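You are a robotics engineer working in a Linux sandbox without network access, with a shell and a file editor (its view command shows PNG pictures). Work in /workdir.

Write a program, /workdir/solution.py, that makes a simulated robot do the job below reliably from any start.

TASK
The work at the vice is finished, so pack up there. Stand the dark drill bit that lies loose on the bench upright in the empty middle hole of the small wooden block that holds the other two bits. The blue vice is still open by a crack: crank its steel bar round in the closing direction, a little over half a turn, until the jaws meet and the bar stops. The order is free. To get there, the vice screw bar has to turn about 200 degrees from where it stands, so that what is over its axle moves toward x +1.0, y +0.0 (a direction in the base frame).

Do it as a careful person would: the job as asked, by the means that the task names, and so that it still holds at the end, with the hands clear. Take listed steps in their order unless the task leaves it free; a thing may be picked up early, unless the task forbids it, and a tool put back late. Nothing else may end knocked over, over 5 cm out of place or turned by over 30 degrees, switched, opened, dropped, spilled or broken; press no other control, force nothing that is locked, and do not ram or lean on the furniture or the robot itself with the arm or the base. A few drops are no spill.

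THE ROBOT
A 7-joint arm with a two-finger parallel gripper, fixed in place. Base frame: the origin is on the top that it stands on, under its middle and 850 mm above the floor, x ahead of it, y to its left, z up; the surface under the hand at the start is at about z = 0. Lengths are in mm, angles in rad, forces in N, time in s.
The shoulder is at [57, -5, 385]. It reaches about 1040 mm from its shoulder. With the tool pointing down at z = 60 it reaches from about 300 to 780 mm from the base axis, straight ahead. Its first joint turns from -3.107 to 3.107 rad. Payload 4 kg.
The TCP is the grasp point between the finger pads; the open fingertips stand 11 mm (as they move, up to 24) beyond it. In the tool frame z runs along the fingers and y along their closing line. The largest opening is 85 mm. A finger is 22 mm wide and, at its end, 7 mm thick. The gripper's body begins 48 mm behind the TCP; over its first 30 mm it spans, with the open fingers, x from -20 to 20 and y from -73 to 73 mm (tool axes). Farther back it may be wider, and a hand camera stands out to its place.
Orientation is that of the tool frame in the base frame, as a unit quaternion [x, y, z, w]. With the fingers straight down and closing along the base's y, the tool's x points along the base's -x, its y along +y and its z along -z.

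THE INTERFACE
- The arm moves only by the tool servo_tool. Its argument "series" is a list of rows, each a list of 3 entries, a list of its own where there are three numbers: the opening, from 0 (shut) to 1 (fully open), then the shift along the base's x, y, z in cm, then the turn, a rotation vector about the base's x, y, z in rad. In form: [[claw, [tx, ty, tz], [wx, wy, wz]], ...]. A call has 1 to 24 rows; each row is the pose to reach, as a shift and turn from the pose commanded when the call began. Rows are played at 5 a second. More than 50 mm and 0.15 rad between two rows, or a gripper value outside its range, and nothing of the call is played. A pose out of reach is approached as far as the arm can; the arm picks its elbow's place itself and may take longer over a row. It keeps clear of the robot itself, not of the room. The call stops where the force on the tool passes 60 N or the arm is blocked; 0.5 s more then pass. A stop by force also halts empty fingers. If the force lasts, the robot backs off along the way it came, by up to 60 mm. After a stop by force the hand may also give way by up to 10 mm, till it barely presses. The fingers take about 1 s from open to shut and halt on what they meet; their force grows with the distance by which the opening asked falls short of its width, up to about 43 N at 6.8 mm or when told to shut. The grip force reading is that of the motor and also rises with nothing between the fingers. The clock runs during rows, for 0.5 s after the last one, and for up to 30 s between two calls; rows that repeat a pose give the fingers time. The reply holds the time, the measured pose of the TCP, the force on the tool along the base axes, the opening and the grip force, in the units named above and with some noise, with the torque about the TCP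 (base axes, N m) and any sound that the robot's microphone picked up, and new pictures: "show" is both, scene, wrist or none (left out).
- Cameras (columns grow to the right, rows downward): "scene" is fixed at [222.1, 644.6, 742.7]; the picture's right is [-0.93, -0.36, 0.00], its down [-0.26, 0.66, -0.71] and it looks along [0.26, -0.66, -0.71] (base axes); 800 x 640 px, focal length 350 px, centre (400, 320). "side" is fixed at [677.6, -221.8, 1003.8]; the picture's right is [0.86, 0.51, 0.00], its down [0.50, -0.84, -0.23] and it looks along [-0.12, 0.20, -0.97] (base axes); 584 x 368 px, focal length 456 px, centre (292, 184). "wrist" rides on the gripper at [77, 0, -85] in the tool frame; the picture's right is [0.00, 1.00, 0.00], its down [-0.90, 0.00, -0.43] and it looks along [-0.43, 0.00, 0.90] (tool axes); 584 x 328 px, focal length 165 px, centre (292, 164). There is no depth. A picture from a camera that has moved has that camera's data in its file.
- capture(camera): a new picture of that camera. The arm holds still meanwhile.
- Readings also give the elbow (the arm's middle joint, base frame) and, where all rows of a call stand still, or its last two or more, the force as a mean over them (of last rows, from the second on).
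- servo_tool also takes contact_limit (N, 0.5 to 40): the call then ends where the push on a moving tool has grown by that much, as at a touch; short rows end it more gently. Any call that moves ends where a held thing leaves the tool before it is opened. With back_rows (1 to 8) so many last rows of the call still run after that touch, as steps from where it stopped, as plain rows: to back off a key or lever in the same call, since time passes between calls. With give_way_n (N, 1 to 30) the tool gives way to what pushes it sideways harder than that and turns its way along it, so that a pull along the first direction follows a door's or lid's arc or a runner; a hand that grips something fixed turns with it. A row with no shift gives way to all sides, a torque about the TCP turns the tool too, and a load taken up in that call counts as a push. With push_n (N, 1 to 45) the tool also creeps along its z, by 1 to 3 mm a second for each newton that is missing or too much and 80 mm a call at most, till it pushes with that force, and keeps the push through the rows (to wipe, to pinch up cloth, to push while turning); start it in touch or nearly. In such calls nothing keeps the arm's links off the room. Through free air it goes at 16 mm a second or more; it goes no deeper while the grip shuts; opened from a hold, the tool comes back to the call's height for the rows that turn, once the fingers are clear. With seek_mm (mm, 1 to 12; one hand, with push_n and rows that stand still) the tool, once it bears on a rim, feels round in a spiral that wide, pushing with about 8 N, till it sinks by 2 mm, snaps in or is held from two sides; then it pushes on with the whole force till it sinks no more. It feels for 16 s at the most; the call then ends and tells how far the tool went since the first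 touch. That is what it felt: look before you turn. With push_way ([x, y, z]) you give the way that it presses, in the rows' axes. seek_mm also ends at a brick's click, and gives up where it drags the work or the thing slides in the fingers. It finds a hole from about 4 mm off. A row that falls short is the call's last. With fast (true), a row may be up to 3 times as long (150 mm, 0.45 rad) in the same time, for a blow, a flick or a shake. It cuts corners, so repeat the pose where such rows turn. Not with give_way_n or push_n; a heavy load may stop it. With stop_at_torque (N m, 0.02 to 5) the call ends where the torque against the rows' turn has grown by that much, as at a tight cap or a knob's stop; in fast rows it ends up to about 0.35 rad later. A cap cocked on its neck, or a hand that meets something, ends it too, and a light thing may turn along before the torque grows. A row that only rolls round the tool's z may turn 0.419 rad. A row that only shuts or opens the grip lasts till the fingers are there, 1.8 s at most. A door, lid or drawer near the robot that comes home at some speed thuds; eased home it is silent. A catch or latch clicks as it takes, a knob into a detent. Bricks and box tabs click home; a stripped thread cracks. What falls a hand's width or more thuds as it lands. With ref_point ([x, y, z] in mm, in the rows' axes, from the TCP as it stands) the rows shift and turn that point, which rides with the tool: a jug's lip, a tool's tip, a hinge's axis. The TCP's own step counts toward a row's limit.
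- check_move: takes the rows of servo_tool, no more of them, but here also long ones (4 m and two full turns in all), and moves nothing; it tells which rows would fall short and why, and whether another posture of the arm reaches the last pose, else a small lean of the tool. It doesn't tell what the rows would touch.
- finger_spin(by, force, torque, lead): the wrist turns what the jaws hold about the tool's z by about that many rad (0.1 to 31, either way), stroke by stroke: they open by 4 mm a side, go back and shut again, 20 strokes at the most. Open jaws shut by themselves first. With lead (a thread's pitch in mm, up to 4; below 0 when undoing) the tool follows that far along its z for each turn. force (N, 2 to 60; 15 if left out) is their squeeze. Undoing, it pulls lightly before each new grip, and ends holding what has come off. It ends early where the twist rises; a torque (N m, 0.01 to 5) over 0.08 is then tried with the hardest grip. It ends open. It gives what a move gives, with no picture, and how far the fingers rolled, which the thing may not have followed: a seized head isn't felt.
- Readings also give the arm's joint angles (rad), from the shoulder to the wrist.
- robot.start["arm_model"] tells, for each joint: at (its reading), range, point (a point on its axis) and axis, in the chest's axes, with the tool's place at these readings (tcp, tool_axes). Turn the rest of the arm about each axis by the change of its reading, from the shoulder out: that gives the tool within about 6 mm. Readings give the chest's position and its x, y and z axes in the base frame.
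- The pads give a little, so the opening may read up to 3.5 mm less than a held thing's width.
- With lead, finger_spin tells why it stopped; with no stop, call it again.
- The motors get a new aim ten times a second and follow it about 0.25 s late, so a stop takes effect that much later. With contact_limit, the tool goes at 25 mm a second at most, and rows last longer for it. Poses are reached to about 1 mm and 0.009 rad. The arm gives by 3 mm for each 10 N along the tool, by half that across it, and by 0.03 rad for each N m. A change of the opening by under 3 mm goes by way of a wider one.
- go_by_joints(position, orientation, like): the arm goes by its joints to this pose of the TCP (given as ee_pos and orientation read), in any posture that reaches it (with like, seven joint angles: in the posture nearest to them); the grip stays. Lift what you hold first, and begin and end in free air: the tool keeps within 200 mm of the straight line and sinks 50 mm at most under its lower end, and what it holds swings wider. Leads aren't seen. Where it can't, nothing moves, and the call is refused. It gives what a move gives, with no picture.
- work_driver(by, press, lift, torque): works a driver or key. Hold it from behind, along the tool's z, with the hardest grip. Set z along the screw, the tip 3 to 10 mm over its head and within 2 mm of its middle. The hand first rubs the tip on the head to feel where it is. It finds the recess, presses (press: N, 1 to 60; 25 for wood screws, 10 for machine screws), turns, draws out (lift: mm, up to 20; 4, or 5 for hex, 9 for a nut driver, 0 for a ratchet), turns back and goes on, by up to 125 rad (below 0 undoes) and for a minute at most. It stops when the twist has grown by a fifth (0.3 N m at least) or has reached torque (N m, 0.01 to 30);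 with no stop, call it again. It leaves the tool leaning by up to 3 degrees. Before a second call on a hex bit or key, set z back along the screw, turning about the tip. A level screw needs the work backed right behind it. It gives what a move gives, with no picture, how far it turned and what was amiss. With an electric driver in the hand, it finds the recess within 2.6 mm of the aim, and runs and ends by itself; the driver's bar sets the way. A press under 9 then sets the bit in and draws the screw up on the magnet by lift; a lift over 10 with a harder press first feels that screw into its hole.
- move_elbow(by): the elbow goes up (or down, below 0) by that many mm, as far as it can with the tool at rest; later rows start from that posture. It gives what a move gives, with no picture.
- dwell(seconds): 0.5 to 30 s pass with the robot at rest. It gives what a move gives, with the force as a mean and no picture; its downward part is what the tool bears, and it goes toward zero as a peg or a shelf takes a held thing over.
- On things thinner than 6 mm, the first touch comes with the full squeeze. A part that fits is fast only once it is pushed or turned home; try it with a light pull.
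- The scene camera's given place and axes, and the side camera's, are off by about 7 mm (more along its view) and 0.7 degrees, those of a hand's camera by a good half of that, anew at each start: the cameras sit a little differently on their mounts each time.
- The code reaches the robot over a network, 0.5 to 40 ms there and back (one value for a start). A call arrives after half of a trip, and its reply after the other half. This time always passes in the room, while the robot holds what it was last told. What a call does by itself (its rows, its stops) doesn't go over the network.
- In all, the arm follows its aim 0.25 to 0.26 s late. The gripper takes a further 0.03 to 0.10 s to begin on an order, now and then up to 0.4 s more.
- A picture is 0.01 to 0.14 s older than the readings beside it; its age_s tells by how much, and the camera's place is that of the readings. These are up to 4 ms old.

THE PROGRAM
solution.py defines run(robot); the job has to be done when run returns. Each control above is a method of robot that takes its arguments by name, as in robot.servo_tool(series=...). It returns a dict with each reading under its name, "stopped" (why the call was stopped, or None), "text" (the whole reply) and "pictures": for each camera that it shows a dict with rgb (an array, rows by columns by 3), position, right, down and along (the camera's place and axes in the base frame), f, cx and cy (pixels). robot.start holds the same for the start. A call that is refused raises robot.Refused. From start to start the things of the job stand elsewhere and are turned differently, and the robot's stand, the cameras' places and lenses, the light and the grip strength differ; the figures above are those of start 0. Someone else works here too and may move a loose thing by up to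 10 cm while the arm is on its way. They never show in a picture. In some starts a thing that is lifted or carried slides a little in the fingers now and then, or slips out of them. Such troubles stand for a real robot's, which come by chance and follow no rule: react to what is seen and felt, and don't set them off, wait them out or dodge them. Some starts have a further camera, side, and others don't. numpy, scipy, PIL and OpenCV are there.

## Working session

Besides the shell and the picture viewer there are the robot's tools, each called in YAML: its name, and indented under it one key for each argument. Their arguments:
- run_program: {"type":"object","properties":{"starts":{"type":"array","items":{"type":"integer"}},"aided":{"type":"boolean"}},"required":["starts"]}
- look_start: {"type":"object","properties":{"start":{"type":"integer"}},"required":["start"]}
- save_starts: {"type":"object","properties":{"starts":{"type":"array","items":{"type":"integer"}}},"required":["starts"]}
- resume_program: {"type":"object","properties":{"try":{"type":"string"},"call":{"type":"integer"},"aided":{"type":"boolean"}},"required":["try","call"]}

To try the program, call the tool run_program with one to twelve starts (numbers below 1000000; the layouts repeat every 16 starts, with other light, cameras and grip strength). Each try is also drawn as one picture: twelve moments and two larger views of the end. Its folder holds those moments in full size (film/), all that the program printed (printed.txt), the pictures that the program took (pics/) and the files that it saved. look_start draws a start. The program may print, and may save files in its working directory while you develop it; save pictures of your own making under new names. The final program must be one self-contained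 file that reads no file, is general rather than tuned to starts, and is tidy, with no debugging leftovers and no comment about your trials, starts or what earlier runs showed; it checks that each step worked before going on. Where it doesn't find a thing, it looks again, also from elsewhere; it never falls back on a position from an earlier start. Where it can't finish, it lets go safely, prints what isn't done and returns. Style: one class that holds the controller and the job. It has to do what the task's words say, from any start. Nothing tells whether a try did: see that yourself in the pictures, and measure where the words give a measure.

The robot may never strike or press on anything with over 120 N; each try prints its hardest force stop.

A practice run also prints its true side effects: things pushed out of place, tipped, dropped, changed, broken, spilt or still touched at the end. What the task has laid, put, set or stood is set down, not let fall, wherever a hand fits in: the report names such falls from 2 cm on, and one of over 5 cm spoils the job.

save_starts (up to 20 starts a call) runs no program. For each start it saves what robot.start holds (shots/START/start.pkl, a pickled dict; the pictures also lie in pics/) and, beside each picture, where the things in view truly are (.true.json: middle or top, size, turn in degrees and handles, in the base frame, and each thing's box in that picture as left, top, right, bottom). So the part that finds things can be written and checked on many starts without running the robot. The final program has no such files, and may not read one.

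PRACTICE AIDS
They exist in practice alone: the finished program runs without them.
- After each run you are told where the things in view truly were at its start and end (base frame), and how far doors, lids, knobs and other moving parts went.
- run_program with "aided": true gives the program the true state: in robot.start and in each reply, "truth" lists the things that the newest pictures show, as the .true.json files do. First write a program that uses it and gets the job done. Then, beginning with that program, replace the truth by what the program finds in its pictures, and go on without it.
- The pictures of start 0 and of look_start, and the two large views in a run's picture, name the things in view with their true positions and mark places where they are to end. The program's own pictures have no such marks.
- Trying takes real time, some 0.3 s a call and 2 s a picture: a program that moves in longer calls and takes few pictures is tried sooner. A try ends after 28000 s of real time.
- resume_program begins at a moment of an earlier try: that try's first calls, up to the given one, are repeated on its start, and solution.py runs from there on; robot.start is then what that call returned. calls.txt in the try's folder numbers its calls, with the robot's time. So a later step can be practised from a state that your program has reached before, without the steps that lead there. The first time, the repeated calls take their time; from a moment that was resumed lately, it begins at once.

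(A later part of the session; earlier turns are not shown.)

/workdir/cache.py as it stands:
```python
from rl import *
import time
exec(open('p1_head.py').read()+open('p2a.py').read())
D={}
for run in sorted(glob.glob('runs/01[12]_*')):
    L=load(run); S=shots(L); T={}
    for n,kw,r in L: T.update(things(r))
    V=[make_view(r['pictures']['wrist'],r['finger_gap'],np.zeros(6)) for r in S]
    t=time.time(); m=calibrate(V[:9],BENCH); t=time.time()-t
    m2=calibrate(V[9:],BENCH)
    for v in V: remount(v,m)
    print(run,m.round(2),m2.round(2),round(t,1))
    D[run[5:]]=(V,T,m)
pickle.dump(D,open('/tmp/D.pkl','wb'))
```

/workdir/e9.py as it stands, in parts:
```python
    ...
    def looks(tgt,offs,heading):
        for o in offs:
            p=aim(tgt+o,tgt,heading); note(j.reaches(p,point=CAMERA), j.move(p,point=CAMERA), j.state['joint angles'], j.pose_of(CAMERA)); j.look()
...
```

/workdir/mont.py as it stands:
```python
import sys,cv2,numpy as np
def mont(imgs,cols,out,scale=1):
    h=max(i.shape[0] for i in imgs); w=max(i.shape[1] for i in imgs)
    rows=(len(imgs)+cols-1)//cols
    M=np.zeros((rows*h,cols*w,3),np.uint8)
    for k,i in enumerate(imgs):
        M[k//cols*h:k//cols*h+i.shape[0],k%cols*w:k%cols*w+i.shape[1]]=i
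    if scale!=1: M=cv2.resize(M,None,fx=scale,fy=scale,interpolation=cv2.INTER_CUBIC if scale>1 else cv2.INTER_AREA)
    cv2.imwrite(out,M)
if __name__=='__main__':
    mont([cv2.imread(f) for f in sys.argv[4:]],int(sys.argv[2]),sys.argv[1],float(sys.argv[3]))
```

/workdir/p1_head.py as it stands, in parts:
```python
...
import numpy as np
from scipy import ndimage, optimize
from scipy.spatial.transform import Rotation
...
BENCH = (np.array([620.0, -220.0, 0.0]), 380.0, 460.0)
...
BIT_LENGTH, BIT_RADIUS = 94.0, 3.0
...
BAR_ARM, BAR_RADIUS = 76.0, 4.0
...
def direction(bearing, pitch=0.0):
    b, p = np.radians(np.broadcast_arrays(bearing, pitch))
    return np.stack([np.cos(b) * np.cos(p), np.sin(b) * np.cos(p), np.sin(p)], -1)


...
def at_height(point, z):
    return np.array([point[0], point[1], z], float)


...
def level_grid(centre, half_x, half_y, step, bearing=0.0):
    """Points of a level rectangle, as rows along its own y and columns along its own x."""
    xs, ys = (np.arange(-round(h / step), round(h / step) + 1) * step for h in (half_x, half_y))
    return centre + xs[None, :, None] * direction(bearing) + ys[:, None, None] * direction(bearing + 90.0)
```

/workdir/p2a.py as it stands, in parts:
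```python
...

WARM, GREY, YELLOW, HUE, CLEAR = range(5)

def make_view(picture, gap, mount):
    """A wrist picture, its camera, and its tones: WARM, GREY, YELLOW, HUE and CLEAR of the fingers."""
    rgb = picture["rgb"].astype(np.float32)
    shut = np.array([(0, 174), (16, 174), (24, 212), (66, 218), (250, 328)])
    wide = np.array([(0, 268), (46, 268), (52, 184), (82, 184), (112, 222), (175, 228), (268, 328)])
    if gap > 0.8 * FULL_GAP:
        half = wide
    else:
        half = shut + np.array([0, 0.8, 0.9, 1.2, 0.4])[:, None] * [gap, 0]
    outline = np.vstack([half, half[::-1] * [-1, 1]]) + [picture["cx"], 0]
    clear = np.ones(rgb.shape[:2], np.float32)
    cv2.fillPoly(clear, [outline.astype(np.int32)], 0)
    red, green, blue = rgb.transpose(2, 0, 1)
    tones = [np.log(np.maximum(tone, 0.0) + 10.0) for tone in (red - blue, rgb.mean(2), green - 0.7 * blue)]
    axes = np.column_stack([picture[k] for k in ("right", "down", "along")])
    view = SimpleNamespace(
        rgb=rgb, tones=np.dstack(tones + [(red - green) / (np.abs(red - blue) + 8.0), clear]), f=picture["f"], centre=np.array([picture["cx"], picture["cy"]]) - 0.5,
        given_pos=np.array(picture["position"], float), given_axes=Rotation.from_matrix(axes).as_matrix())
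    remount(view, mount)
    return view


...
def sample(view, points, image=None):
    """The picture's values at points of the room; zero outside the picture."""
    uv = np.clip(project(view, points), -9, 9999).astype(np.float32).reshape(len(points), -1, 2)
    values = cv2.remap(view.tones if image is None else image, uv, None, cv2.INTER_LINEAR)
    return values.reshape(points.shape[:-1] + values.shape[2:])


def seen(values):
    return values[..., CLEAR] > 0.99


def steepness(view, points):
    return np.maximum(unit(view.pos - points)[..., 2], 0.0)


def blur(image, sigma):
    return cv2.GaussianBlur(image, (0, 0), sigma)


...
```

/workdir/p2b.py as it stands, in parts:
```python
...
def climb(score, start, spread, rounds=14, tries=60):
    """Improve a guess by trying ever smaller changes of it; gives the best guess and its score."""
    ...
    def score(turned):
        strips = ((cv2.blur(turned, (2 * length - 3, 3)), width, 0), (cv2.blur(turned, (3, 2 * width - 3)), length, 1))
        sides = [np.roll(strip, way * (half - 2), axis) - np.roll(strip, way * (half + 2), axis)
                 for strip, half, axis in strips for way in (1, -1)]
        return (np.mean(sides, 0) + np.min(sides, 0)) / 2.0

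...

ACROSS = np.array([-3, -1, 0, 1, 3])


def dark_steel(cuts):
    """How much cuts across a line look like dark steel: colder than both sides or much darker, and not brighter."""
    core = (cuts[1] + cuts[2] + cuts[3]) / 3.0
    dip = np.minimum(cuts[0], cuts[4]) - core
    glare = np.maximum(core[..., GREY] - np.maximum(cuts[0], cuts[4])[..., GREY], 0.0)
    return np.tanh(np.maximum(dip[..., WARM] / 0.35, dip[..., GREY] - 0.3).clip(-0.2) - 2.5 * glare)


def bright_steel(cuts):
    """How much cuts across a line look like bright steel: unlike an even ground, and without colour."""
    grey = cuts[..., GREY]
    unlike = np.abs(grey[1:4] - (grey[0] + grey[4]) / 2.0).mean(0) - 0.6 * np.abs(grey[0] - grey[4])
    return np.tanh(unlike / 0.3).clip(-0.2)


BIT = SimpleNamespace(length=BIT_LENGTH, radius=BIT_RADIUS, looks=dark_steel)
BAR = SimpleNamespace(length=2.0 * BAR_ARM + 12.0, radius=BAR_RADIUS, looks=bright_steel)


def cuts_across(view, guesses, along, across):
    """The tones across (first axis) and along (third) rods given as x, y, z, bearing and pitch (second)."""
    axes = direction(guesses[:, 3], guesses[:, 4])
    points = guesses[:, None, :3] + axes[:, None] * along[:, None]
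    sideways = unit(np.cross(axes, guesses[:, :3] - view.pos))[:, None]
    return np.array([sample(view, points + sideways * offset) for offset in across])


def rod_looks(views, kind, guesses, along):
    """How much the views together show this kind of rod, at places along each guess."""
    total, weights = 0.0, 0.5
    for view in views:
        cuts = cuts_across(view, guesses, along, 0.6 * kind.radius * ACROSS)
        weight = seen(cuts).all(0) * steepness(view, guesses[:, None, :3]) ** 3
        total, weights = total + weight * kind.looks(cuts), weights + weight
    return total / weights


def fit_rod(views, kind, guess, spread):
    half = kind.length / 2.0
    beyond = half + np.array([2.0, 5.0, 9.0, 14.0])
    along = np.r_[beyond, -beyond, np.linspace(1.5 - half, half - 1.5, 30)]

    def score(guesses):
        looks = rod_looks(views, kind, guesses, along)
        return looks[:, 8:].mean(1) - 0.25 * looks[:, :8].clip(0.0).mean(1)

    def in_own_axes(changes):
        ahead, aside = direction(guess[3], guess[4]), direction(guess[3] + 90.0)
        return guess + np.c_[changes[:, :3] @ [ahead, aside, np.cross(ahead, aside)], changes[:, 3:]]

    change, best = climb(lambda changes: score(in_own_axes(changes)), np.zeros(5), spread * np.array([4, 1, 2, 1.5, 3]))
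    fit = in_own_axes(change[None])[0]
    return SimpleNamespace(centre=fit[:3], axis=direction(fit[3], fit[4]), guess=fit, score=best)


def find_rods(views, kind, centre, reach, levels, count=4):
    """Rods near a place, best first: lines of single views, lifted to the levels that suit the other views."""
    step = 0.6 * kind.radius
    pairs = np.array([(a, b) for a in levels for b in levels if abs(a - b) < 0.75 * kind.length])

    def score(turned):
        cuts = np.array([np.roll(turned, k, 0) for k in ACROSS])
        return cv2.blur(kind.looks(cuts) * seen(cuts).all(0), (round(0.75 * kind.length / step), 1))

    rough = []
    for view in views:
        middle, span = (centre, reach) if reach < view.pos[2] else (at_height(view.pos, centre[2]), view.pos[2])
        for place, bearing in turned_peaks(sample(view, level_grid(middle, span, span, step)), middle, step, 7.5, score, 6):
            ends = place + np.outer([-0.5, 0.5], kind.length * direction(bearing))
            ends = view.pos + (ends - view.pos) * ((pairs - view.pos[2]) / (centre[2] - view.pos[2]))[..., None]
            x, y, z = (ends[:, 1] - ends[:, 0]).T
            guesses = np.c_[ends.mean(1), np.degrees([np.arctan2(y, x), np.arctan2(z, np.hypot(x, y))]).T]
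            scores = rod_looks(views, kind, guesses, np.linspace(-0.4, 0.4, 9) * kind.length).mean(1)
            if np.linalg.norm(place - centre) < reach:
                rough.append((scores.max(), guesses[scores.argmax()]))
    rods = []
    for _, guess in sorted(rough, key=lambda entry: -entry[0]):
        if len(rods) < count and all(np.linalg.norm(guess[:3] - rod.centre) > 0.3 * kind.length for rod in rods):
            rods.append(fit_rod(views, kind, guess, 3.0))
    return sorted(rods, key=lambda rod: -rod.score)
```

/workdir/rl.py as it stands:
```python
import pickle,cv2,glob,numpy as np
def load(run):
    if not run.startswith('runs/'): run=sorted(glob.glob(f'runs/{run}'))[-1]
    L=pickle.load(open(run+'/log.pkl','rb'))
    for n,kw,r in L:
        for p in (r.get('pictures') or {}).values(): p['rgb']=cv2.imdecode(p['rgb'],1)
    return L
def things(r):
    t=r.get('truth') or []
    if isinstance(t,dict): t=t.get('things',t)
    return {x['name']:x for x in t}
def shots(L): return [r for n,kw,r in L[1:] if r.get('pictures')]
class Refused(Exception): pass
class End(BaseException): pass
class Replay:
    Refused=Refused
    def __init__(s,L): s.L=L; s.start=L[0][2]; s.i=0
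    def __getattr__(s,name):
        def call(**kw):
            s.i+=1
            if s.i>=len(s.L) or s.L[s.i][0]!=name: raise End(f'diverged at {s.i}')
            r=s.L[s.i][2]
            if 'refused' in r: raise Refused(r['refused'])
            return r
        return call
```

```bash
cd /workdir && python3 - <<'E'
s=open('p2b.py').read()
a=s.index('def dark_steel'); b=s.index('def bright_steel')
s=s[:a]+'''def dark_steel(cuts):
    """How much cuts across a line look like dark steel: colder or far darker than two sides of one hue."""
    core = (cuts[1] + cuts[2] + cuts[3]) / 3.0
    dip = 0.7 * np.minimum(cuts[0], cuts[4]) + 0.15 * (cuts[0] + cuts[4]) - core
    glare = np.maximum(core[..., GREY] - np.maximum(cuts[0], cuts[4])[..., GREY], 0.0)
    unlike = np.maximum(np.abs(cuts[0] - cuts[4])[..., HUE] - 0.06, 0.0)
    cold = (dip[..., WARM] - 0.4 * dip[..., GREY].clip(0.0)) / 0.25
    return np.tanh(np.maximum(cold, 2.0 * dip[..., GREY] - 1.2).clip(-0.2)) * np.exp(-5.0 * glare - 10.0 * unlike)


'''+s[b:]
s=s.replace("np.array([2.0, 5.0, 9.0, 14.0])","np.array([2.5, 6.0, 9.0, 12.0])").replace("looks[:, 8:].mean(1) - 0.25 * looks[:, :8].clip(0.0).mean(1)","looks[:, 8:].mean(1) - 0.6 * np.maximum(looks[:, :4].mean(1), looks[:, 4:8].mean(1)).clip(0.0)")
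s+='''

def tell_ends(views, bit):
    """Point the bit's axis from its plain shank to its fluted tip, and place it by the shank's sharp end."""
    along = np.arange(-60.0, 60.1, 0.5)
    ripple, depth = 0.0, 0.0
    for view in views:
        cuts = cuts_across(view, bit.guess[None], along, np.arange(-6.0, 6.1, 1.0))[:, 0]
        if seen(cuts).all():
            dips = (cuts[0] + cuts[-1]) / 2.0 - cuts[3:-3]
            shades = dips[..., GREY]
            waves = ndimage.gaussian_filter1d(shades, 3.0) - ndimage.gaussian_filter1d(shades, 12.0)
            ripple, depth = ripple + (waves ** 2).sum(0), depth + dips[2:-2, :, WARM].mean(0)
    if np.isscalar(ripple):
        return None
    behind, ahead = (ripple[np.abs(along - way * 27.0) < 9.0].mean() for way in (-1, 1))
    way = 1 if ahead > behind else -1
    fall = ndimage.gaussian_filter1d(depth[::way], 2.5, order=1)
    near_end = np.abs(along + BIT_LENGTH / 2.0) < 9.0
    shift = along[near_end][fall[near_end].argmax()] + BIT_LENGTH / 2.0
    return SimpleNamespace(centre=bit.centre + way * shift * bit.axis, axis=way * bit.axis, sure=max(ahead,behind)/min(ahead,behind))
'''
open('p2b.py','w').write(s)
E
cat > t6.py <<'E'
import pickle,time,sys
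exec(open('p1_head.py').read()+open('p2a.py').read()+open('p2b.py').read())
np.set_printoptions(suppress=True,precision=1,linewidth=200)
D=pickle.load(open('/tmp/D.pkl','rb'))
for k,(V,T,m) in D.items():
    t=time.time(); o=k[4:]; c=np.array(T['medium drill bit']['centre'])
    R=find_rods(V[:9],BIT,np.array([600.,-250,10]),450,np.arange(3,60,5.))
    o+=' '.join(f" {r.guess-np.r_[c,0,0] if np.linalg.norm(r.centre-c)<30 else r.guess.round(0)} s{r.score:.2f}" for r in R[:2])
    R=find_rods(V[11:13],BIT,c+[30,30,7],180,np.arange(3,60,5.)); e=tell_ends(V[11:13],R[0])
    print(o,'|',*[f"{r.guess-np.r_[c,0,0] if np.linalg.norm(r.centre-c)<30 else r.guess.round(0)} s{r.score:.2f}" for r in R[:2]],e and (e.centre-c,e.axis[1].round(),round(e.sure,1)))
E
python3 t6.py
```

```text
start16 [-0.1 -3.5 -0.8 92.5  2.4] s0.52  [841.  -0.  34.   2. -24.] s0.33 | [-0.4  0.3 -1.2 92.9 -0.8] s0.64 [  0.2 -11.7  -0.8  90.7  -1.8] s0.58 (array([-0.4,  0.3, -1.2]), np.float64(1.0), np.float32(4.3))
start19 [-0.3 -1.9 -1.  92.8  1. ] s0.44  [795.  -0.  33.   3. -27.] s0.31 | [-0.4 -3.4 -0.6 92.2  2.8] s0.64 [545.   1.  32.  -8.  30.] s0.42 (array([-0.3, -4.4, -0.7]), np.float64(1.0), np.float32(13.0))
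start17 [ 0.1 -5.  -1.6 92.4  0. ] s0.40  [840.  -1.  31.   1. -27.] s0.32 | [-0.3 -3.2 -0.  92.4  0.6] s0.61 [593.   2.  31. -10.  34.] s0.36 (array([-0.4,  0.3,  0. ]), np.float64(1.0), np.float32(8.4))
start18 [ 0.3 -6.3 -0.  92.2  2.1] s0.46  [844.   1.  28.   3. -25.] s0.29 | [  0.4 -11.8  -1.9  91.4  -1.3] s0.55 [-0.6 14.7 -0.9 94.4  0.2] s0.43 (array([ 0.2, -3.8, -2.1]), np.float64(1.0), np.float32(5.6))
start20 [ 0.3 -8.6 -0.  92.1  4.6] s0.37  [ 769. -199.    5.  172.    2.] s0.29 | [ 0.2 -8.7 -1.7 91.8 -2.3] s0.52 [596.  -0.  36. -12.  36.] s0.40 (array([-0. , -0.2, -2. ]), np.float64(1.0), np.float32(9.6))
start21 [ 0.3 -6.1 -0.7 92.1  1.4] s0.50  [ 638. -335.   26.   65.   -5.] s0.34 | [-0.1 -3.9 -1.  92.3  1.2] s0.59 [596.   4.  24.  -7.  28.] s0.39 (array([-0.1, -3.9, -1. ]), np.float64(1.0), np.float32(7.6))
start22 [ 0.1 -4.5 -1.4 92.7 -1.2] s0.50  [ 0.2 -4.9 -0.7 92.9 -1.6] s0.49 | [-0.5 -4.3 -1.2 92.   2.1] s0.65 [-0.1  5.8  0.7 93.8  0.9] s0.54 (array([-0.6, -0.8, -1. ]), np.float64(1.0), np.float32(7.2))
start23 [-0.2 -6.5 -1.4 92.8  0.4] s0.42  [788.  -1.  27.   1. -45.] s0.37 | [-0.1 -5.7 -1.1 92.3  0.1] s0.58 [543.   1.  31. -10.  34.] s0.50 (array([-0.2, -4.2, -1.1]), np.float64(1.0), np.float32(8.5))
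start25 [-0.1 -4.2 -2.3 93.  -0.2] s0.40  [ 450. -467.   24.   31.   42.] s0.33 | [-0.2 -0.5 -0.8 92.  -2.3] s0.59 [546.  -2.  39. -11.  34.] s0.41 (array([-0.2,  0. , -0.8]), np.float64(1.0), np.float32(5.2))
start27 [-0.2 -4.9  0.2 91.9  2.5] s0.52  [-0.7 10.9 -0.2 94.3 -0.9] s0.38 | [-0.2 -2.9 -0.8 92.  -1.3] s0.64 [593.   2.  30. -12.  36.] s0.38 (array([-0.3,  0.6, -0.9]), np.float64(1.0), np.float32(8.3))
start29 [ 0.1 -3.7 -0.7 92.1  3.4] s0.45  [ 448. -469.   23.   33.   38.] s0.34 | [ 0.4 -2.7 -2.2 91.8 -0.9] s0.63 [545.   1.  32. -10.  35.] s0.42 (array([ 0.3, -0.2, -2.3]), np.float64(1.0), np.float32(7.0))
start30 [-0.6 -3.6 -1.5 92.5  1.6] s0.39  [791.   0.  31.   2. -24.] s0.30 | [-0.3  0.2 -1.5 91.2 -6.5] s0.55 [ -0.2 -11.6  -2.   91.3   0.9] s0.53 (array([-0.3,  0.2, -1.5]), np.float64(1.0), np.float32(4.2))
```

```bash
cd /workdir && python3 - <<'E'
s=open('p2b.py').read()
a=s.index('    def in_own_axes'); b=s.index('def find_rods')
s=s[:a]+'''    for scale in (spread, spread / 2.0):
        ahead, aside = direction(guess[3], guess[4]), direction(guess[3] + 90.0)
        slid = guess + np.outer(np.arange(-30.0, 31.0, 1.5), np.r_[ahead, 0.0, 0.0])
        start = slid[score(slid).argmax()]
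        ways = scale * linalg.block_diag([ahead, aside, 2.0 * np.cross(ahead, aside)], 1.5, 3.0)
        change, best = climb(lambda changes: score(start + changes @ ways), np.zeros(5), 1.0, rounds=10)
        guess = start + change @ ways
    return SimpleNamespace(centre=guess[:3], axis=direction(guess[3], guess[4]), guess=guess, score=best)


'''+s[b:]
s=s.replace("depth + dips[2:-2, :, WARM].mean(0)","depth + (dips[..., WARM] - 0.8 * shades)[2:-2].mean(0)")
s+='''

def find_blue(views, step=6.0):
    """The middle of the biggest blue thing that stands on the bench."""
    grid = level_grid(at_height(BENCH[0], 60.0), *BENCH[1:], step)
    votes, looks = 0.0, 0.0
    for view in views:
        usable = seen(sample(view, grid)) & (steepness(view, grid) > 0.6)
        red, green, blue = sample(view, grid, view.rgb).transpose(2, 0, 1)
        votes, looks = votes + usable * (blue > 1.3 * red + 8.0), looks + usable
    labels, count = ndimage.label(ndimage.binary_opening((votes >= 2) & (votes > 0.7 * looks), iterations=2))
    if not count:
        return None
    return grid[labels == np.bincount(labels[labels > 0]).argmax()].mean(0)
'''
open('p2b.py','w').write(s)
s=open('p1_head.py').read().replace("from scipy import ndimage","from scipy import linalg, ndimage"); open('p1_head.py','w').write(s)
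E
python3 t6.py | sed 's/np.float..//g; s/array//g'; cat > t7.py <<'E'
import pickle,time,sys
exec(open('p1_head.py').read()+open('p2a.py').read()+open('p2b.py').read())
np.set_printoptions(suppress=True,precision=1,linewidth=200)
D=pickle.load(open('/tmp/D.pkl','rb'))
for k,(V,T,m) in D.items():
    t=time.time(); o=k[4:]; c=np.array(T['vice screw bar']['handles'][0])
    b=find_blue(V[:9]); o+=f' {b-c}'
    for W in (V[:9],V[13:16]):
        R=find_rods(W,BAR,at_height(b,45)+[0,80,0],220,np.arange(-30,130,7.),6)
        o+=' |'+' '.join(f" {r.guess-np.r_[c,0,0]} s{r.score:.2f}" for r in R[:2])
    print(o,round(time.time()-t,1))
E
python3 t7.py
```

```text
start16 [-0.  -5.7 -0.1 92.4  1.6] s0.52  [846.   0.  26.   2. -22.] s0.32 | [-0.4 -2.8 -1.2 92.4  1.7] s0.63 [650. -71.   3.  86.  -1.] s0.37 (([-0.5, -0.8, -1.2]), (1.0), (8.6))
start19 [-0.2 -2.9 -0.1 92.9  1.3] s0.44  [795.  -0.  33.   3. -27.] s0.31 | [-0.3 -3.4 -0.3 92.3  2.3] s0.64 [550.   1.  35.  -8.  30.] s0.41 (([-0.5,  0.1, -0.2]), (1.0), (13.0))
start17 [ 0.2 -6.1 -1.8 92.3  0.7] s0.40  [843.  -0.  26.   1. -25.] s0.32 | [-0.1 -3.4 -0.3 91.9 -2.6] s0.60 [591.   3.  29. -12.  39.] s0.32 (([-0.2,  0.5, -0.5]), (1.0), (8.6))
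start18 [ 0.2 -5.7 -1.3 92.4  0. ] s0.46  [858.   2.  16.   2. -27.] s0.29 | [-0.1 -3.3 -0.7 92.5 -0.6] s0.58 [-0.2 -2.8 -1.7 92.6  1.8] s0.58 (([-0.3,  0.2, -0.8]), (1.0), (9.2))
start20 [ 0.2 -5.1 -1.2 92.3  0.4] s0.37  [ 753. -198.    6.  173.   -4.] s0.30 | [-0.5 -0.5 -0.5 93.2  0.1] s0.54 [593.   2.  29. -11.  36.] s0.42 (([-0.5,  0.5, -0.5]), (1.0), (8.9))
start21 [ 0.4 -6.1 -1.1 92.   1.8] s0.50  [848.   1.  21.   7. -29.] s0.32 | [-0.1 -3.9 -1.  92.1 -0.3] s0.59 [590.   5.  20.  -9.  33.] s0.40 (([-0.2, -0.4, -1. ]), (1.0), (7.3))
start22 [-0.1 -4.6 -1.7 92.2 -0.2] s0.50  [ 0.1 -4.5 -1.4 92.5 -1.4] s0.50 | [-0.3 -1.7 -0.8 92.5  0.9] s0.65 [-0.3 -4.8 -1.6 92.   2.6] s0.64 (([-0.4, -0.2, -0.8]), (1.0), (5.0))
start23 [-0.2 -6.5 -1.5 92.7  0.6] s0.42  [793.  -1.  23.   3. -33.] s0.36 | [-0.4 -2.6 -0.8 92.6  0.4] s0.58 [-0.3 -5.6 -1.7 92.   0.9] s0.58 (([-0.5, -0.6, -0.7]), (1.0), (4.8))
start25 [-0.2 -3.8 -2.  92.9  0.8] s0.40  [ 451. -466.   26.   32.   41.] s0.34 | [-0.4 -3.  -0.1 92.6  0.7] s0.60 [553.  11.   8.   1.   7.] s0.38 (([-0.6,  0.5, -0. ]), (1.0), (8.5))
start27 [-0.1 -5.1  0.4 92.   2. ] s0.52  [-0.1 -4.1  0.  92.   1.5] s0.52 | [-0.2 -3.2 -1.  92.  -1.1] s0.64 [592.   1.  32. -11.  36.] s0.38 (([-0.3,  0.3, -1. ]), (1.0), (8.7))
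start29 [ 0.1 -3.6 -1.  92.3  2.4] s0.45  [ 448. -469.   23.   31.   38.] s0.35 | [ 0.3 -3.2 -1.  91.7 -2. ] s0.63 [545.   1.  31. -10.  34.] s0.42 (([ 0.2,  0.3, -1.1]), (1.0), (8.1))
start30 [-0.6 -4.2 -1.8 92.5  0.5] s0.39  [792.   1.  14.   1. -36.] s0.32 | [-0.7 -2.7  0.1 92.9  0.6] s0.57 [546.   0.  34. -12.  35.] s0.43 (([-0.8,  0.3,  0.1]), (1.0), (9.7))
start16 [ -21.2 -143.    14. ] | [ 33.3   3.6 -17.2   0.9  -0.4] s0.41  [ -85.9 -109.   -40.4   89.5   -4.8] s0.39 | [-1.3  0.2 -1.6 -1.  21.1] s0.47  [74.7 -6.2 36.9 91.8  1.5] s0.33 2.7
start19 [  -9.9 -140.2   14. ] | [  1.2 -75.3  69.8   0.3   0.1] s0.47  [ -0.5   2.9 -32.9   0.3   2.9] s0.41 | [-3.6  1.6 -3.1  1.8 25.4] s0.44  [-17.3 -67.3  72.8  -3.2  -7.3] s0.37 2.8
start17 [ -19.9 -141.7   14. ] | [-15.2 -74.5  76.6   0.3   2.8] s0.47  [  4.    4.3 -30.7   5.3  -8.9] s0.38 | [   0.    -0.5   -0.7 -180.1  -21.2] s0.49  [ -1.5 -77.   78.6   0.2   0.4] s0.35 2.8
start18 [ -22.9 -146.4   14. ] | [ 22.7   2.9 -14.2   0.5   5. ] s0.43  [-11.6 -73.3  76.3  -1.6   5.1] s0.38 | [-1.6 -0.2  2.4  0.6 23.3] s0.48  [  8.6 -93.4  34.8  -1.   -0.1] s0.40 2.7
start20 [ -62.8 -133.4   14. ] | [-16.6 -74.3  78.   -0.    2.9] s0.47  [ -86.8 -119.1  -36.8   94.     6.5] s0.33 | [-0.5 -0.2 -0.9 -0.  21.2] s0.47  [-20.7 -75.6  80.6  -0.2   0.3] s0.37 2.8
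start21 [ -17.8 -141.4   14. ] | [-17.  -75.7  78.8   0.    3.1] s0.43  [ 60.1  11.  -49.2  -1.8   1. ] s0.36 | [ 0.8 -0.8 -1.7  0.4 18.7] s0.48  [ -5.4 -77.   79.9  -1.9  -4.2] s0.37 2.8
start22 [  -8.4 -140.5   14. ] | [  0.2   1.8 -32.5   0.6   2.9] s0.52  [-69.   -1.5 -21.8   2.9 -12. ] s0.39 | [ 2.5 -0.7  0.2  1.  16.4] s0.52  [  0.4 -75.7  71.7  -0.2  -0. ] s0.38 2.9
start23 [   2.6 -166.2   14. ] | [ -1.1 -78.9  77.5  -0.7  -2.2] s0.43  [  4.6   0.7 -35.7  -0.   -3. ] s0.42 | [-0.1 -0.4 -0.6 -0.6 19. ] s0.51  [  4.7 -96.1  31.5   1.5   3.4] s0.40 2.9
start25 [  13.5 -147.7   14. ] | [  1.3 -74.8  70.    0.4   0.2] s0.49  [-15.7   2.9 -38.4   5.4 -26.7] s0.38 | [ 1.1  0.3  1.1 -0.  20.4] s0.48  [-21.6 -75.3  81.4   1.6   2.9] s0.43 3.0
start27 [ -18.9 -141.3   14. ] | [  8.8   5.  -27.5   4.4   4. ] s0.38  [-37.  -74.   75.6   0.4   0.6] s0.36 | [  -1.1   -0.6   -0.2 -179.7  -20.1] s0.49  [ -7.1 -82.7  17.   -9.  -43.9] s0.34 2.9
start29 [  -9.6 -140.8   14. ] | [ -4.7 -74.3  74.5   0.   -1.4] s0.52  [ 35.9   6.9 -37.4  -0.7  10.3] s0.37 | [-4.5  1.7 -3.2  1.9 26.1] s0.45  [ 12.3 -78.4  75.4  -1.2  -3.3] s0.41 2.8
start30 [   7.2 -169.2   14. ] | [ -4.7 -74.9  70.5   0.2   0.3] s0.51  [  9.5   4.5 -27.4   4.5  -0.9] s0.41 | [-1.3 -0.4  1.9  0.2 19.4] s0.50  [  0.2 -75.4  76.7   0.4  -4. ] s0.39 2.8
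```

```bash
cd /workdir && python3 - <<'E'
import pickle
from mont import mont
exec(open('p1_head.py').read()+open('p2a.py').read()+open('p2b.py').read())
D=pickle.load(open('/tmp/D.pkl','rb'))
ims=[]
for k in('011_start19','012_start29','012_start22','012_start23'):
  V,T,m=D[k]; c=T['vice screw bar']['handles'][0]
  for i in (4,5,13,14,15):
    s=cuts_across(V[i],np.array([[*c,0,20.]]),np.arange(-100,100,.5),np.arange(-22,22,.5))[:,0]
    v=V[i]; t=v.tones; v.tones=v.rgb
    s=cuts_across(V[i],np.array([[*c,0,20.]]),np.arange(-100,100,.5),np.arange(-22,22,.5))[:,0]
    im=(255*(s/255)**.8)[...,::-1].astype('uint8').transpose(1,0,2).copy()
    for y in(48,352): im[y,:20]=(0,0,255)
    im[:12,44]=(0,0,255); ims.append(im)
mont(ims,20,'v/a.png',1.05)
E
```

```text
(no output)
```

View /workdir/v/a.png

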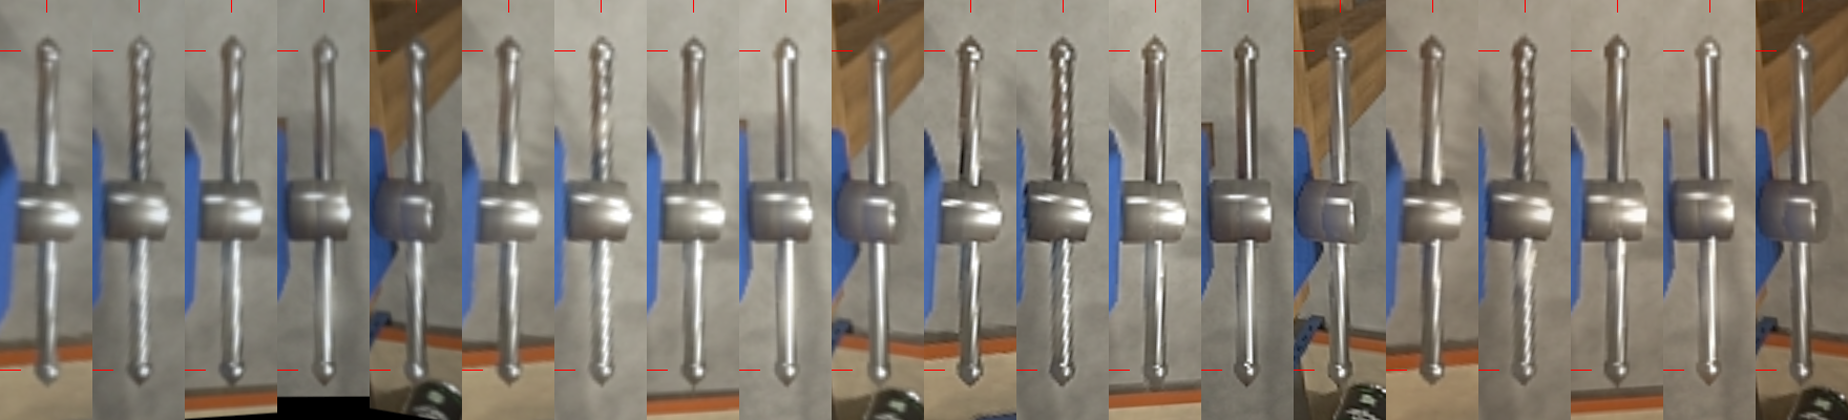

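```bash
cd /workdir && cat > t7.py <<'E'
import pickle,time,sys
exec(open('p1_head.py').read()+open('p2a.py').read()+open('p2b.py').read())
np.set_printoptions(suppress=True,precision=1,linewidth=200)
D=pickle.load(open('/tmp/D.pkl','rb'))
def busy(v,tau,sg):
    l=np.log(blur(v.rgb,sg)+15)
    g=np.sqrt((np.gradient(l,axis=0)**2+np.gradient(l,axis=1)**2).mean(2))
    v.tones=np.dstack([v.tones[...,:5],np.tanh(g/tau)]).astype('float32')
def test(tau=.05,sg=.6,ac=(-5,-3,0,3,5),st=1.6,idx=(13,14,15),L=168):
    global ACROSS
    ACROSS=np.array(ac); BAR.radius=st/.6; BAR.length=L
    BAR.looks=lambda c:(c[1:4,...,5].mean(0)-(c[0]+c[4])[...,5]/2)
    out=[]
    for k,(V,T,m) in D.items():
        c=np.array(T['vice screw bar']['handles'][0]); W=[V[i] for i in idx]
        for v in W: busy(v,tau,sg)
        r=fit_rod(W,BAR,np.r_[c+[2,0,2],0,16],3); out.append(np.r_[r.guess-np.r_[c,0,20],r.score*100])
    out=np.array(out); print(tau,sg,ac,st,idx,out.mean(0),out.std(0),np.abs(out).max(0),flush=True)
for kw in eval(sys.argv[1]): test(**kw)
E
python3 t7.py "[{},dict(tau=.03),dict(tau=.08),dict(st=1.4),dict(st=1.8),dict(ac=(-5,-2,0,2,5),st=1.8),dict(idx=(4,5,13,14,15)),dict(idx=(4,5))]"
```

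```text
0.05 0.6 (-5, -3, 0, 3, 5) 1.6 (13, 14, 15) [ 0.2 -0.   0.8 -0.3 -1.5 31.2] [2.1 0.4 1.2 0.2 1.2 1.6] [ 3.2  0.7  2.9  0.5  3.3 33.5]
0.03 0.6 (-5, -3, 0, 3, 5) 1.6 (13, 14, 15) [-0.1  0.1  1.  -0.4 -1.8 23.4] [1.7 0.4 1.4 0.4 1.6 1.5] [ 3.   0.9  3.4  1.   5.1 25.4]
0.08 0.6 (-5, -3, 0, 3, 5) 1.6 (13, 14, 15) [-0.5 -0.1  0.9 -0.2 -1.4 35.5] [1.9 0.4 1.1 0.2 1.  1.7] [ 3.3  0.8  2.7  0.4  3.1 37.6]
0.05 0.6 (-5, -3, 0, 3, 5) 1.4 (13, 14, 15) [ 0.  -0.4  1.4 -0.1 -1.6 23.4] [1.3 0.7 1.4 0.8 1.5 1. ] [ 2.3  1.6  4.5  1.9  3.9 25. ]
0.05 0.6 (-5, -3, 0, 3, 5) 1.8 (13, 14, 15) [ 0.9  0.   0.6 -0.3 -1.9 34. ] [2.  0.5 1.2 0.2 1.2 1.6] [ 4.5  1.1  2.8  0.6  3.7 37. ]
0.05 0.6 (-5, -2, 0, 2, 5) 1.8 (13, 14, 15) [ 0.2 -0.1  0.2 -0.2 -0.9 36.2] [1.8 0.7 1.4 0.5 1.5 1. ] [ 3.2  1.2  3.4  0.8  3.5 38.2]
0.05 0.6 (-5, -3, 0, 3, 5) 1.6 (4, 5, 13, 14, 15) [ 0.   0.   0.7  0.1 -1.4 32.1] [1.9 0.4 0.9 0.2 1.1 1.3] [ 3.   1.   2.4  0.5  2.8 34.4]
0.05 0.6 (-5, -3, 0, 3, 5) 1.6 (4, 5) [-0.8 -0.2  1.8  0.8 -4.  25.9] [2.6 0.4 2.1 0.2 1.3 2. ] [ 7.3  0.8  7.1  1.1  5.8 29.1]
```

```bash
cd /workdir && python3 - <<'E'
s=open('p2a.py').read()
s=s.replace("WARM, GREY, YELLOW, HUE, CLEAR = range(5)","WARM, GREY, YELLOW, HUE, BUSY, CLEAR = range(6)")
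s=s.replace('''    axes = np.column_stack([picture[k]''','''    tones.append((red - green) / (np.abs(red - blue) + 8.0))
    slopes = np.gradient(np.log(blur(rgb, 0.6) + 15.0), axis=(0, 1))
    tones.append(np.tanh(np.sqrt(np.square(slopes).sum(0).mean(2)) / 0.08))
    axes = np.column_stack([picture[k]''')
s=s.replace("np.dstack(tones + [(red - green) / (np.abs(red - blue) + 8.0), clear])","np.dstack(tones + [clear])")
s=s.replace('''"""A wrist picture, its camera, and its tones: WARM, GREY, YELLOW, HUE and CLEAR of the fingers."""''','''"""A wrist picture with its camera and its tones; CLEAR is 1 where the fingers don't hide the room."""''')
open('p2a.py','w').write(s)
s=open('p2b.py').read()
s=s.replace('''ACROSS = np.array([-3, -1, 0, 1, 3])


''','')
a=s.index('def bright_steel'); b=s.index('def cuts_across')
s=s[:a]+'''def bright_steel(cuts):
    """How much cuts across a line look like bright steel: full of edges, on a calm ground that isn't blue."""
    blue = np.minimum(cuts[0], cuts[4])[..., HUE] < -0.2
    return (cuts[1:4, ..., BUSY].mean(0) - (cuts[0] + cuts[4])[..., BUSY] / 2.0) * np.where(blue, 0.3, 1.0)


# Kinds of rod: their length, the half of it that a hub hides, and where cuts across them are read.
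BIT = SimpleNamespace(length=BIT_LENGTH, hub=1.5, step=1.8, across=np.array([-3, -1, 0, 1, 3]), looks=dark_steel)
BAR = SimpleNamespace(length=2.0 * BAR_ARM + 18.0, hub=17.0, step=1.6, across=np.array([-5, -3, 0, 3, 5]), looks=bright_steel)


'''+s[b:]
s=s.replace("0.6 * kind.radius * ACROSS","kind.step * kind.across").replace("for k in ACROSS","for k in kind.across").replace("step = 0.6 * kind.radius","step = kind.step")
s=s.replace("along = np.r_[beyond, -beyond, np.linspace(1.5 - half, half - 1.5, 30)]","bare = np.linspace(kind.hub, half - 1.5, 15)\n    along = np.r_[beyond, -beyond, bare, -bare]")
s=s.replace("guesses[:, None, :3]) ** 3","guesses[:, None, :3]) ** 2")
open('p2b.py','w').write(s)
E
python3 cache.py >/dev/null; cat > t7.py <<'E'
import pickle,time,sys
exec(open('p1_head.py').read()+open('p2a.py').read()+open('p2b.py').read())
np.set_printoptions(suppress=True,precision=1,linewidth=200)
D=pickle.load(open('/tmp/D.pkl','rb'))
for k,(V,T,m) in D.items():
    t=time.time(); o=k[4:]; c=np.array(T['vice screw bar']['handles'][0])
    b=find_blue(V[:9])
    for W in (V[:9],V[13:16]):
        R=find_rods(W,BAR,at_height(b,45),280,np.arange(-30,130,7.),6)
        o+=' |'+' '.join(f" {r.guess-np.r_[c,0,0]} s{r.score:.2f}" for r in R[:2])
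    print(o,round(time.time()-t,1))
E
python3 t7.py;python3 t6.py | sed 's/np.float..//g; s/array//g'
```

```text
start16 | [-269.2 -186.5   -2.4    1.1   -5.1] s0.27  [-178.7 -195.6  -26.5   89.    14.6] s0.25 | [ -0.3   0.    0.7 179.8 -18.7] s0.46  [ -94.7    0.3  -38.1 -180.   -24.6] s0.24 6.7
start19 | [-272.3 -185.7   -2.     1.8   -3.5] s0.29  [-234.3  -67.9  -50.5    2.1    4.6] s0.21 | [ -0.    0.2   0.8 179.6 -19.5] s0.44  [-94.6   1.8 -33.9 178.4 -20.9] s0.22 5.6
start17 | [-275.  -186.1   -3.4    1.3   -5. ] s0.26  [-178.2 -196.9  -25.9   88.7   14.6] s0.25 | [-2.  -0.3 -0.3 -0.3 19.2] s0.42  [-176.8  -66.    24.9    1.4   24.8] s0.21 6.5
start18 | [-266.4 -186.2   -2.     1.5   -4.9] s0.28  [ 65.5   2.3   1.9   6.4 -32.1] s0.27 | [ -1.   -0.1  -0.  179.8 -19.7] s0.44  [ 89.4   0.4  36.7 180.7 -24.3] s0.22 5.8
start20 | [-273.  -186.1   -0.9   -1.2   10.7] s0.27  [ 72.2   5.5 -10.1   6.9 -31.9] s0.24 | [ 0.1  0.2 -1.9 -0.6 22.3] s0.38  [-176.6  -68.7    0.3    0.6   16.7] s0.20 5.7
start21 | [-268.1 -186.4   -1.6    1.5   -5. ] s0.30  [ 67.9   1.3   4.6   5.2 -30.7] s0.23 | [-0.6 -0.8  0.5 -0.  18.7] s0.44  [-170.6  -71.6  -25.7   -0.8  -17. ] s0.17 5.6
start22 | [-0.5 -0.8  1.8 -0.5 21.5] s0.32  [-266.6 -186.    -1.4    1.2   -4.6] s0.26 | [  -1.7   -0.7    1.8 -180.2  -20.3] s0.41  [-175.6  -68.6   -7.2    1.2   18.4] s0.23 5.4
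start23 | [  5.4   6.1 -40.2   4.7  -3.9] s0.23  [ 315.1 -246.5  -67.2   98.9    2.3] s0.21 | [-0.8 -0.7  1.1 -0.3 18.8] s0.42  [-191.3  -68.2    6.     2.2   26. ] s0.19 5.9
start25 | [-266.3 -185.4   -1.6    1.7   -4.5] s0.31  [ -45.2 -327.1  -38.   172.8    3.1] s0.21 | [ -0.2   0.2   1.1 179.7 -19.3] s0.43  [-196.9  -69.   -20.5    2.4   26.2] s0.21 5.6
start27 | [ 68.3   3.1  -1.6   5.8 -31.4] s0.25  [-273.9 -185.4   -6.7    0.8   -0.4] s0.25 | [ -3.4   0.   -2.8 179.6 -20.9] s0.40  [  89.2    0.9   39.9 -178.6  -26.8] s0.20 5.7
start29 | [ 12.8   4.  -39.9   2.9  -3.7] s0.22  [-272.6  -69.5  -49.9    3.9    0.2] s0.21 | [   0.6    0.1    0.7 -180.3  -19.2] s0.42  [-191.7  -68.9  -11.6    2.9   31.4] s0.22 5.5
start30 | [  9.    3.8 -29.3   2.3  -2.7] s0.26  [ 320.5 -224.4  -77.6   88.3    2.4] s0.20 | [  -0.5    0.3    1.7 -180.2  -20.1] s0.42  [-189.5  -68.2  -12.2    2.7   31.4] s0.22 5.5
start16 [ 0.2 -6.6 -0.9 92.4  1.3] s0.52  [ 469. -598.   35.   82.   35.] s0.33 | [-0.2 -2.4 -0.8 92.8  1.1] s0.64 [650. -71.   2.  86.   1.] s0.38 (([-0.3, -0.4, -0.7]), (1.0), (7.1))
start19 [-0.3 -1.9 -1.1 92.7  1.7] s0.43  [797.   0.  30.   3. -26.] s0.30 | [-0.3 -3.5  0.1 92.5  1.8] s0.65 [550.   1.  35.  -8.  30.] s0.42 (([-0.5,  0. ,  0.2]), (1.0), (13.2))
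start17 [ 0.3 -6.6 -1.9 92.1 -1. ] s0.40  [843.  -0.  26.   1. -26.] s0.32 | [-0.2 -3.7 -0.5 91.8 -2.4] s0.61 [594.  -1.  37. -12.  37.] s0.38 (([-0.3,  0.8, -0.6]), (1.0), (8.9))
start18 [ 0.3 -6.3 -0.1 92.1  2.5] s0.46  [860.   2.  14.   2. -27.] s0.29 | [ 0.  -3.3 -1.3 92.5 -0.2] s0.58 [-0.1 -3.2 -1.6 92.5  0.4] s0.58 (([-0.1, -0.3, -1.3]), (1.0), (8.4))
start20 [ 0.2 -5.5 -0.2 92.1  1.8] s0.37  [ 753. -198.    6.  173.   -4.] s0.30 | [-0.4 -0.5 -0.3 93.2  0.1] s0.55 [593.   2.  29. -11.  36.] s0.43 (([-0.4,  0.5, -0.3]), (1.0), (9.0))
start21 [ 0.4 -6.2 -0.9 92.1  1.8] s0.50  [ 762. -123.    9.  176.   -2.] s0.29 | [-0.1 -3.9 -1.  92.1  0.2] s0.60 [592.   5.  21.  -8.  31.] s0.41 (([-0.2, -0.4, -1. ]), (1.0), (7.5))
start22 [-0.1 -4.8 -2.1 92.2 -1. ] s0.49  [ 0.1 -2.4 -1.5 92.8 -2.9] s0.49 | [-0.3 -2.9 -0.6 92.1  0.5] s0.65 [-0.4 -4.6 -1.4 92.   1.7] s0.65 (([-0.4, -0.4, -0.6]), (1.0), (6.1))
start23 [-0.1 -6.6 -1.4 92.7  0.6] s0.41  [ 643. -454.   25.   62.    6.] s0.35 | [-0.1 -5.4 -1.1 92.4 -0.2] s0.58 [-0.5 -3.  -0.3 92.6  1. ] s0.58 (([-0.3, -0.4, -1.1]), (1.0), (8.2))
start25 [-0.1 -3.9 -2.  93.   0.5] s0.39  [ 451. -466.   26.   31.   42.] s0.34 | [-0.3 -3.  -0.1 92.7  0.9] s0.61 [563.   3.  29.  17. -28.] s0.37 (([-0.5,  0.5, -0.1]), (1.0), (8.1))
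start27 [-0.2 -5.1  0.4 92.   2.2] s0.52  [-0.2 -4.3 -0.2 92.   1.7] s0.52 | [-0.2 -3.2 -0.8 92.  -1.3] s0.64 [592.   1.  32. -11.  36.] s0.40 (([-0.4,  0.3, -0.8]), (1.0), (8.7))
start29 [ 0.1 -3.6 -1.  92.2  3. ] s0.45  [ 448. -469.   23.   32.   38.] s0.35 | [ 0.4 -3.6 -0.7 92.  -2.3] s0.64 [545.   1.  32. -11.  35.] s0.44 (([ 0.3,  0.4, -0.9]), (1.0), (8.3))
start30 [-0.6 -4.1 -1.9 92.5  0.6] s0.38  [794.   2.  10.   1. -36.] s0.32 | [-0.6 -2.9 -0.8 92.5 -0.8] s0.58 [546.   0.  34. -12.  35.] s0.45 (([-0.8,  0.6, -0.8]), (1.0), (10.9))
```

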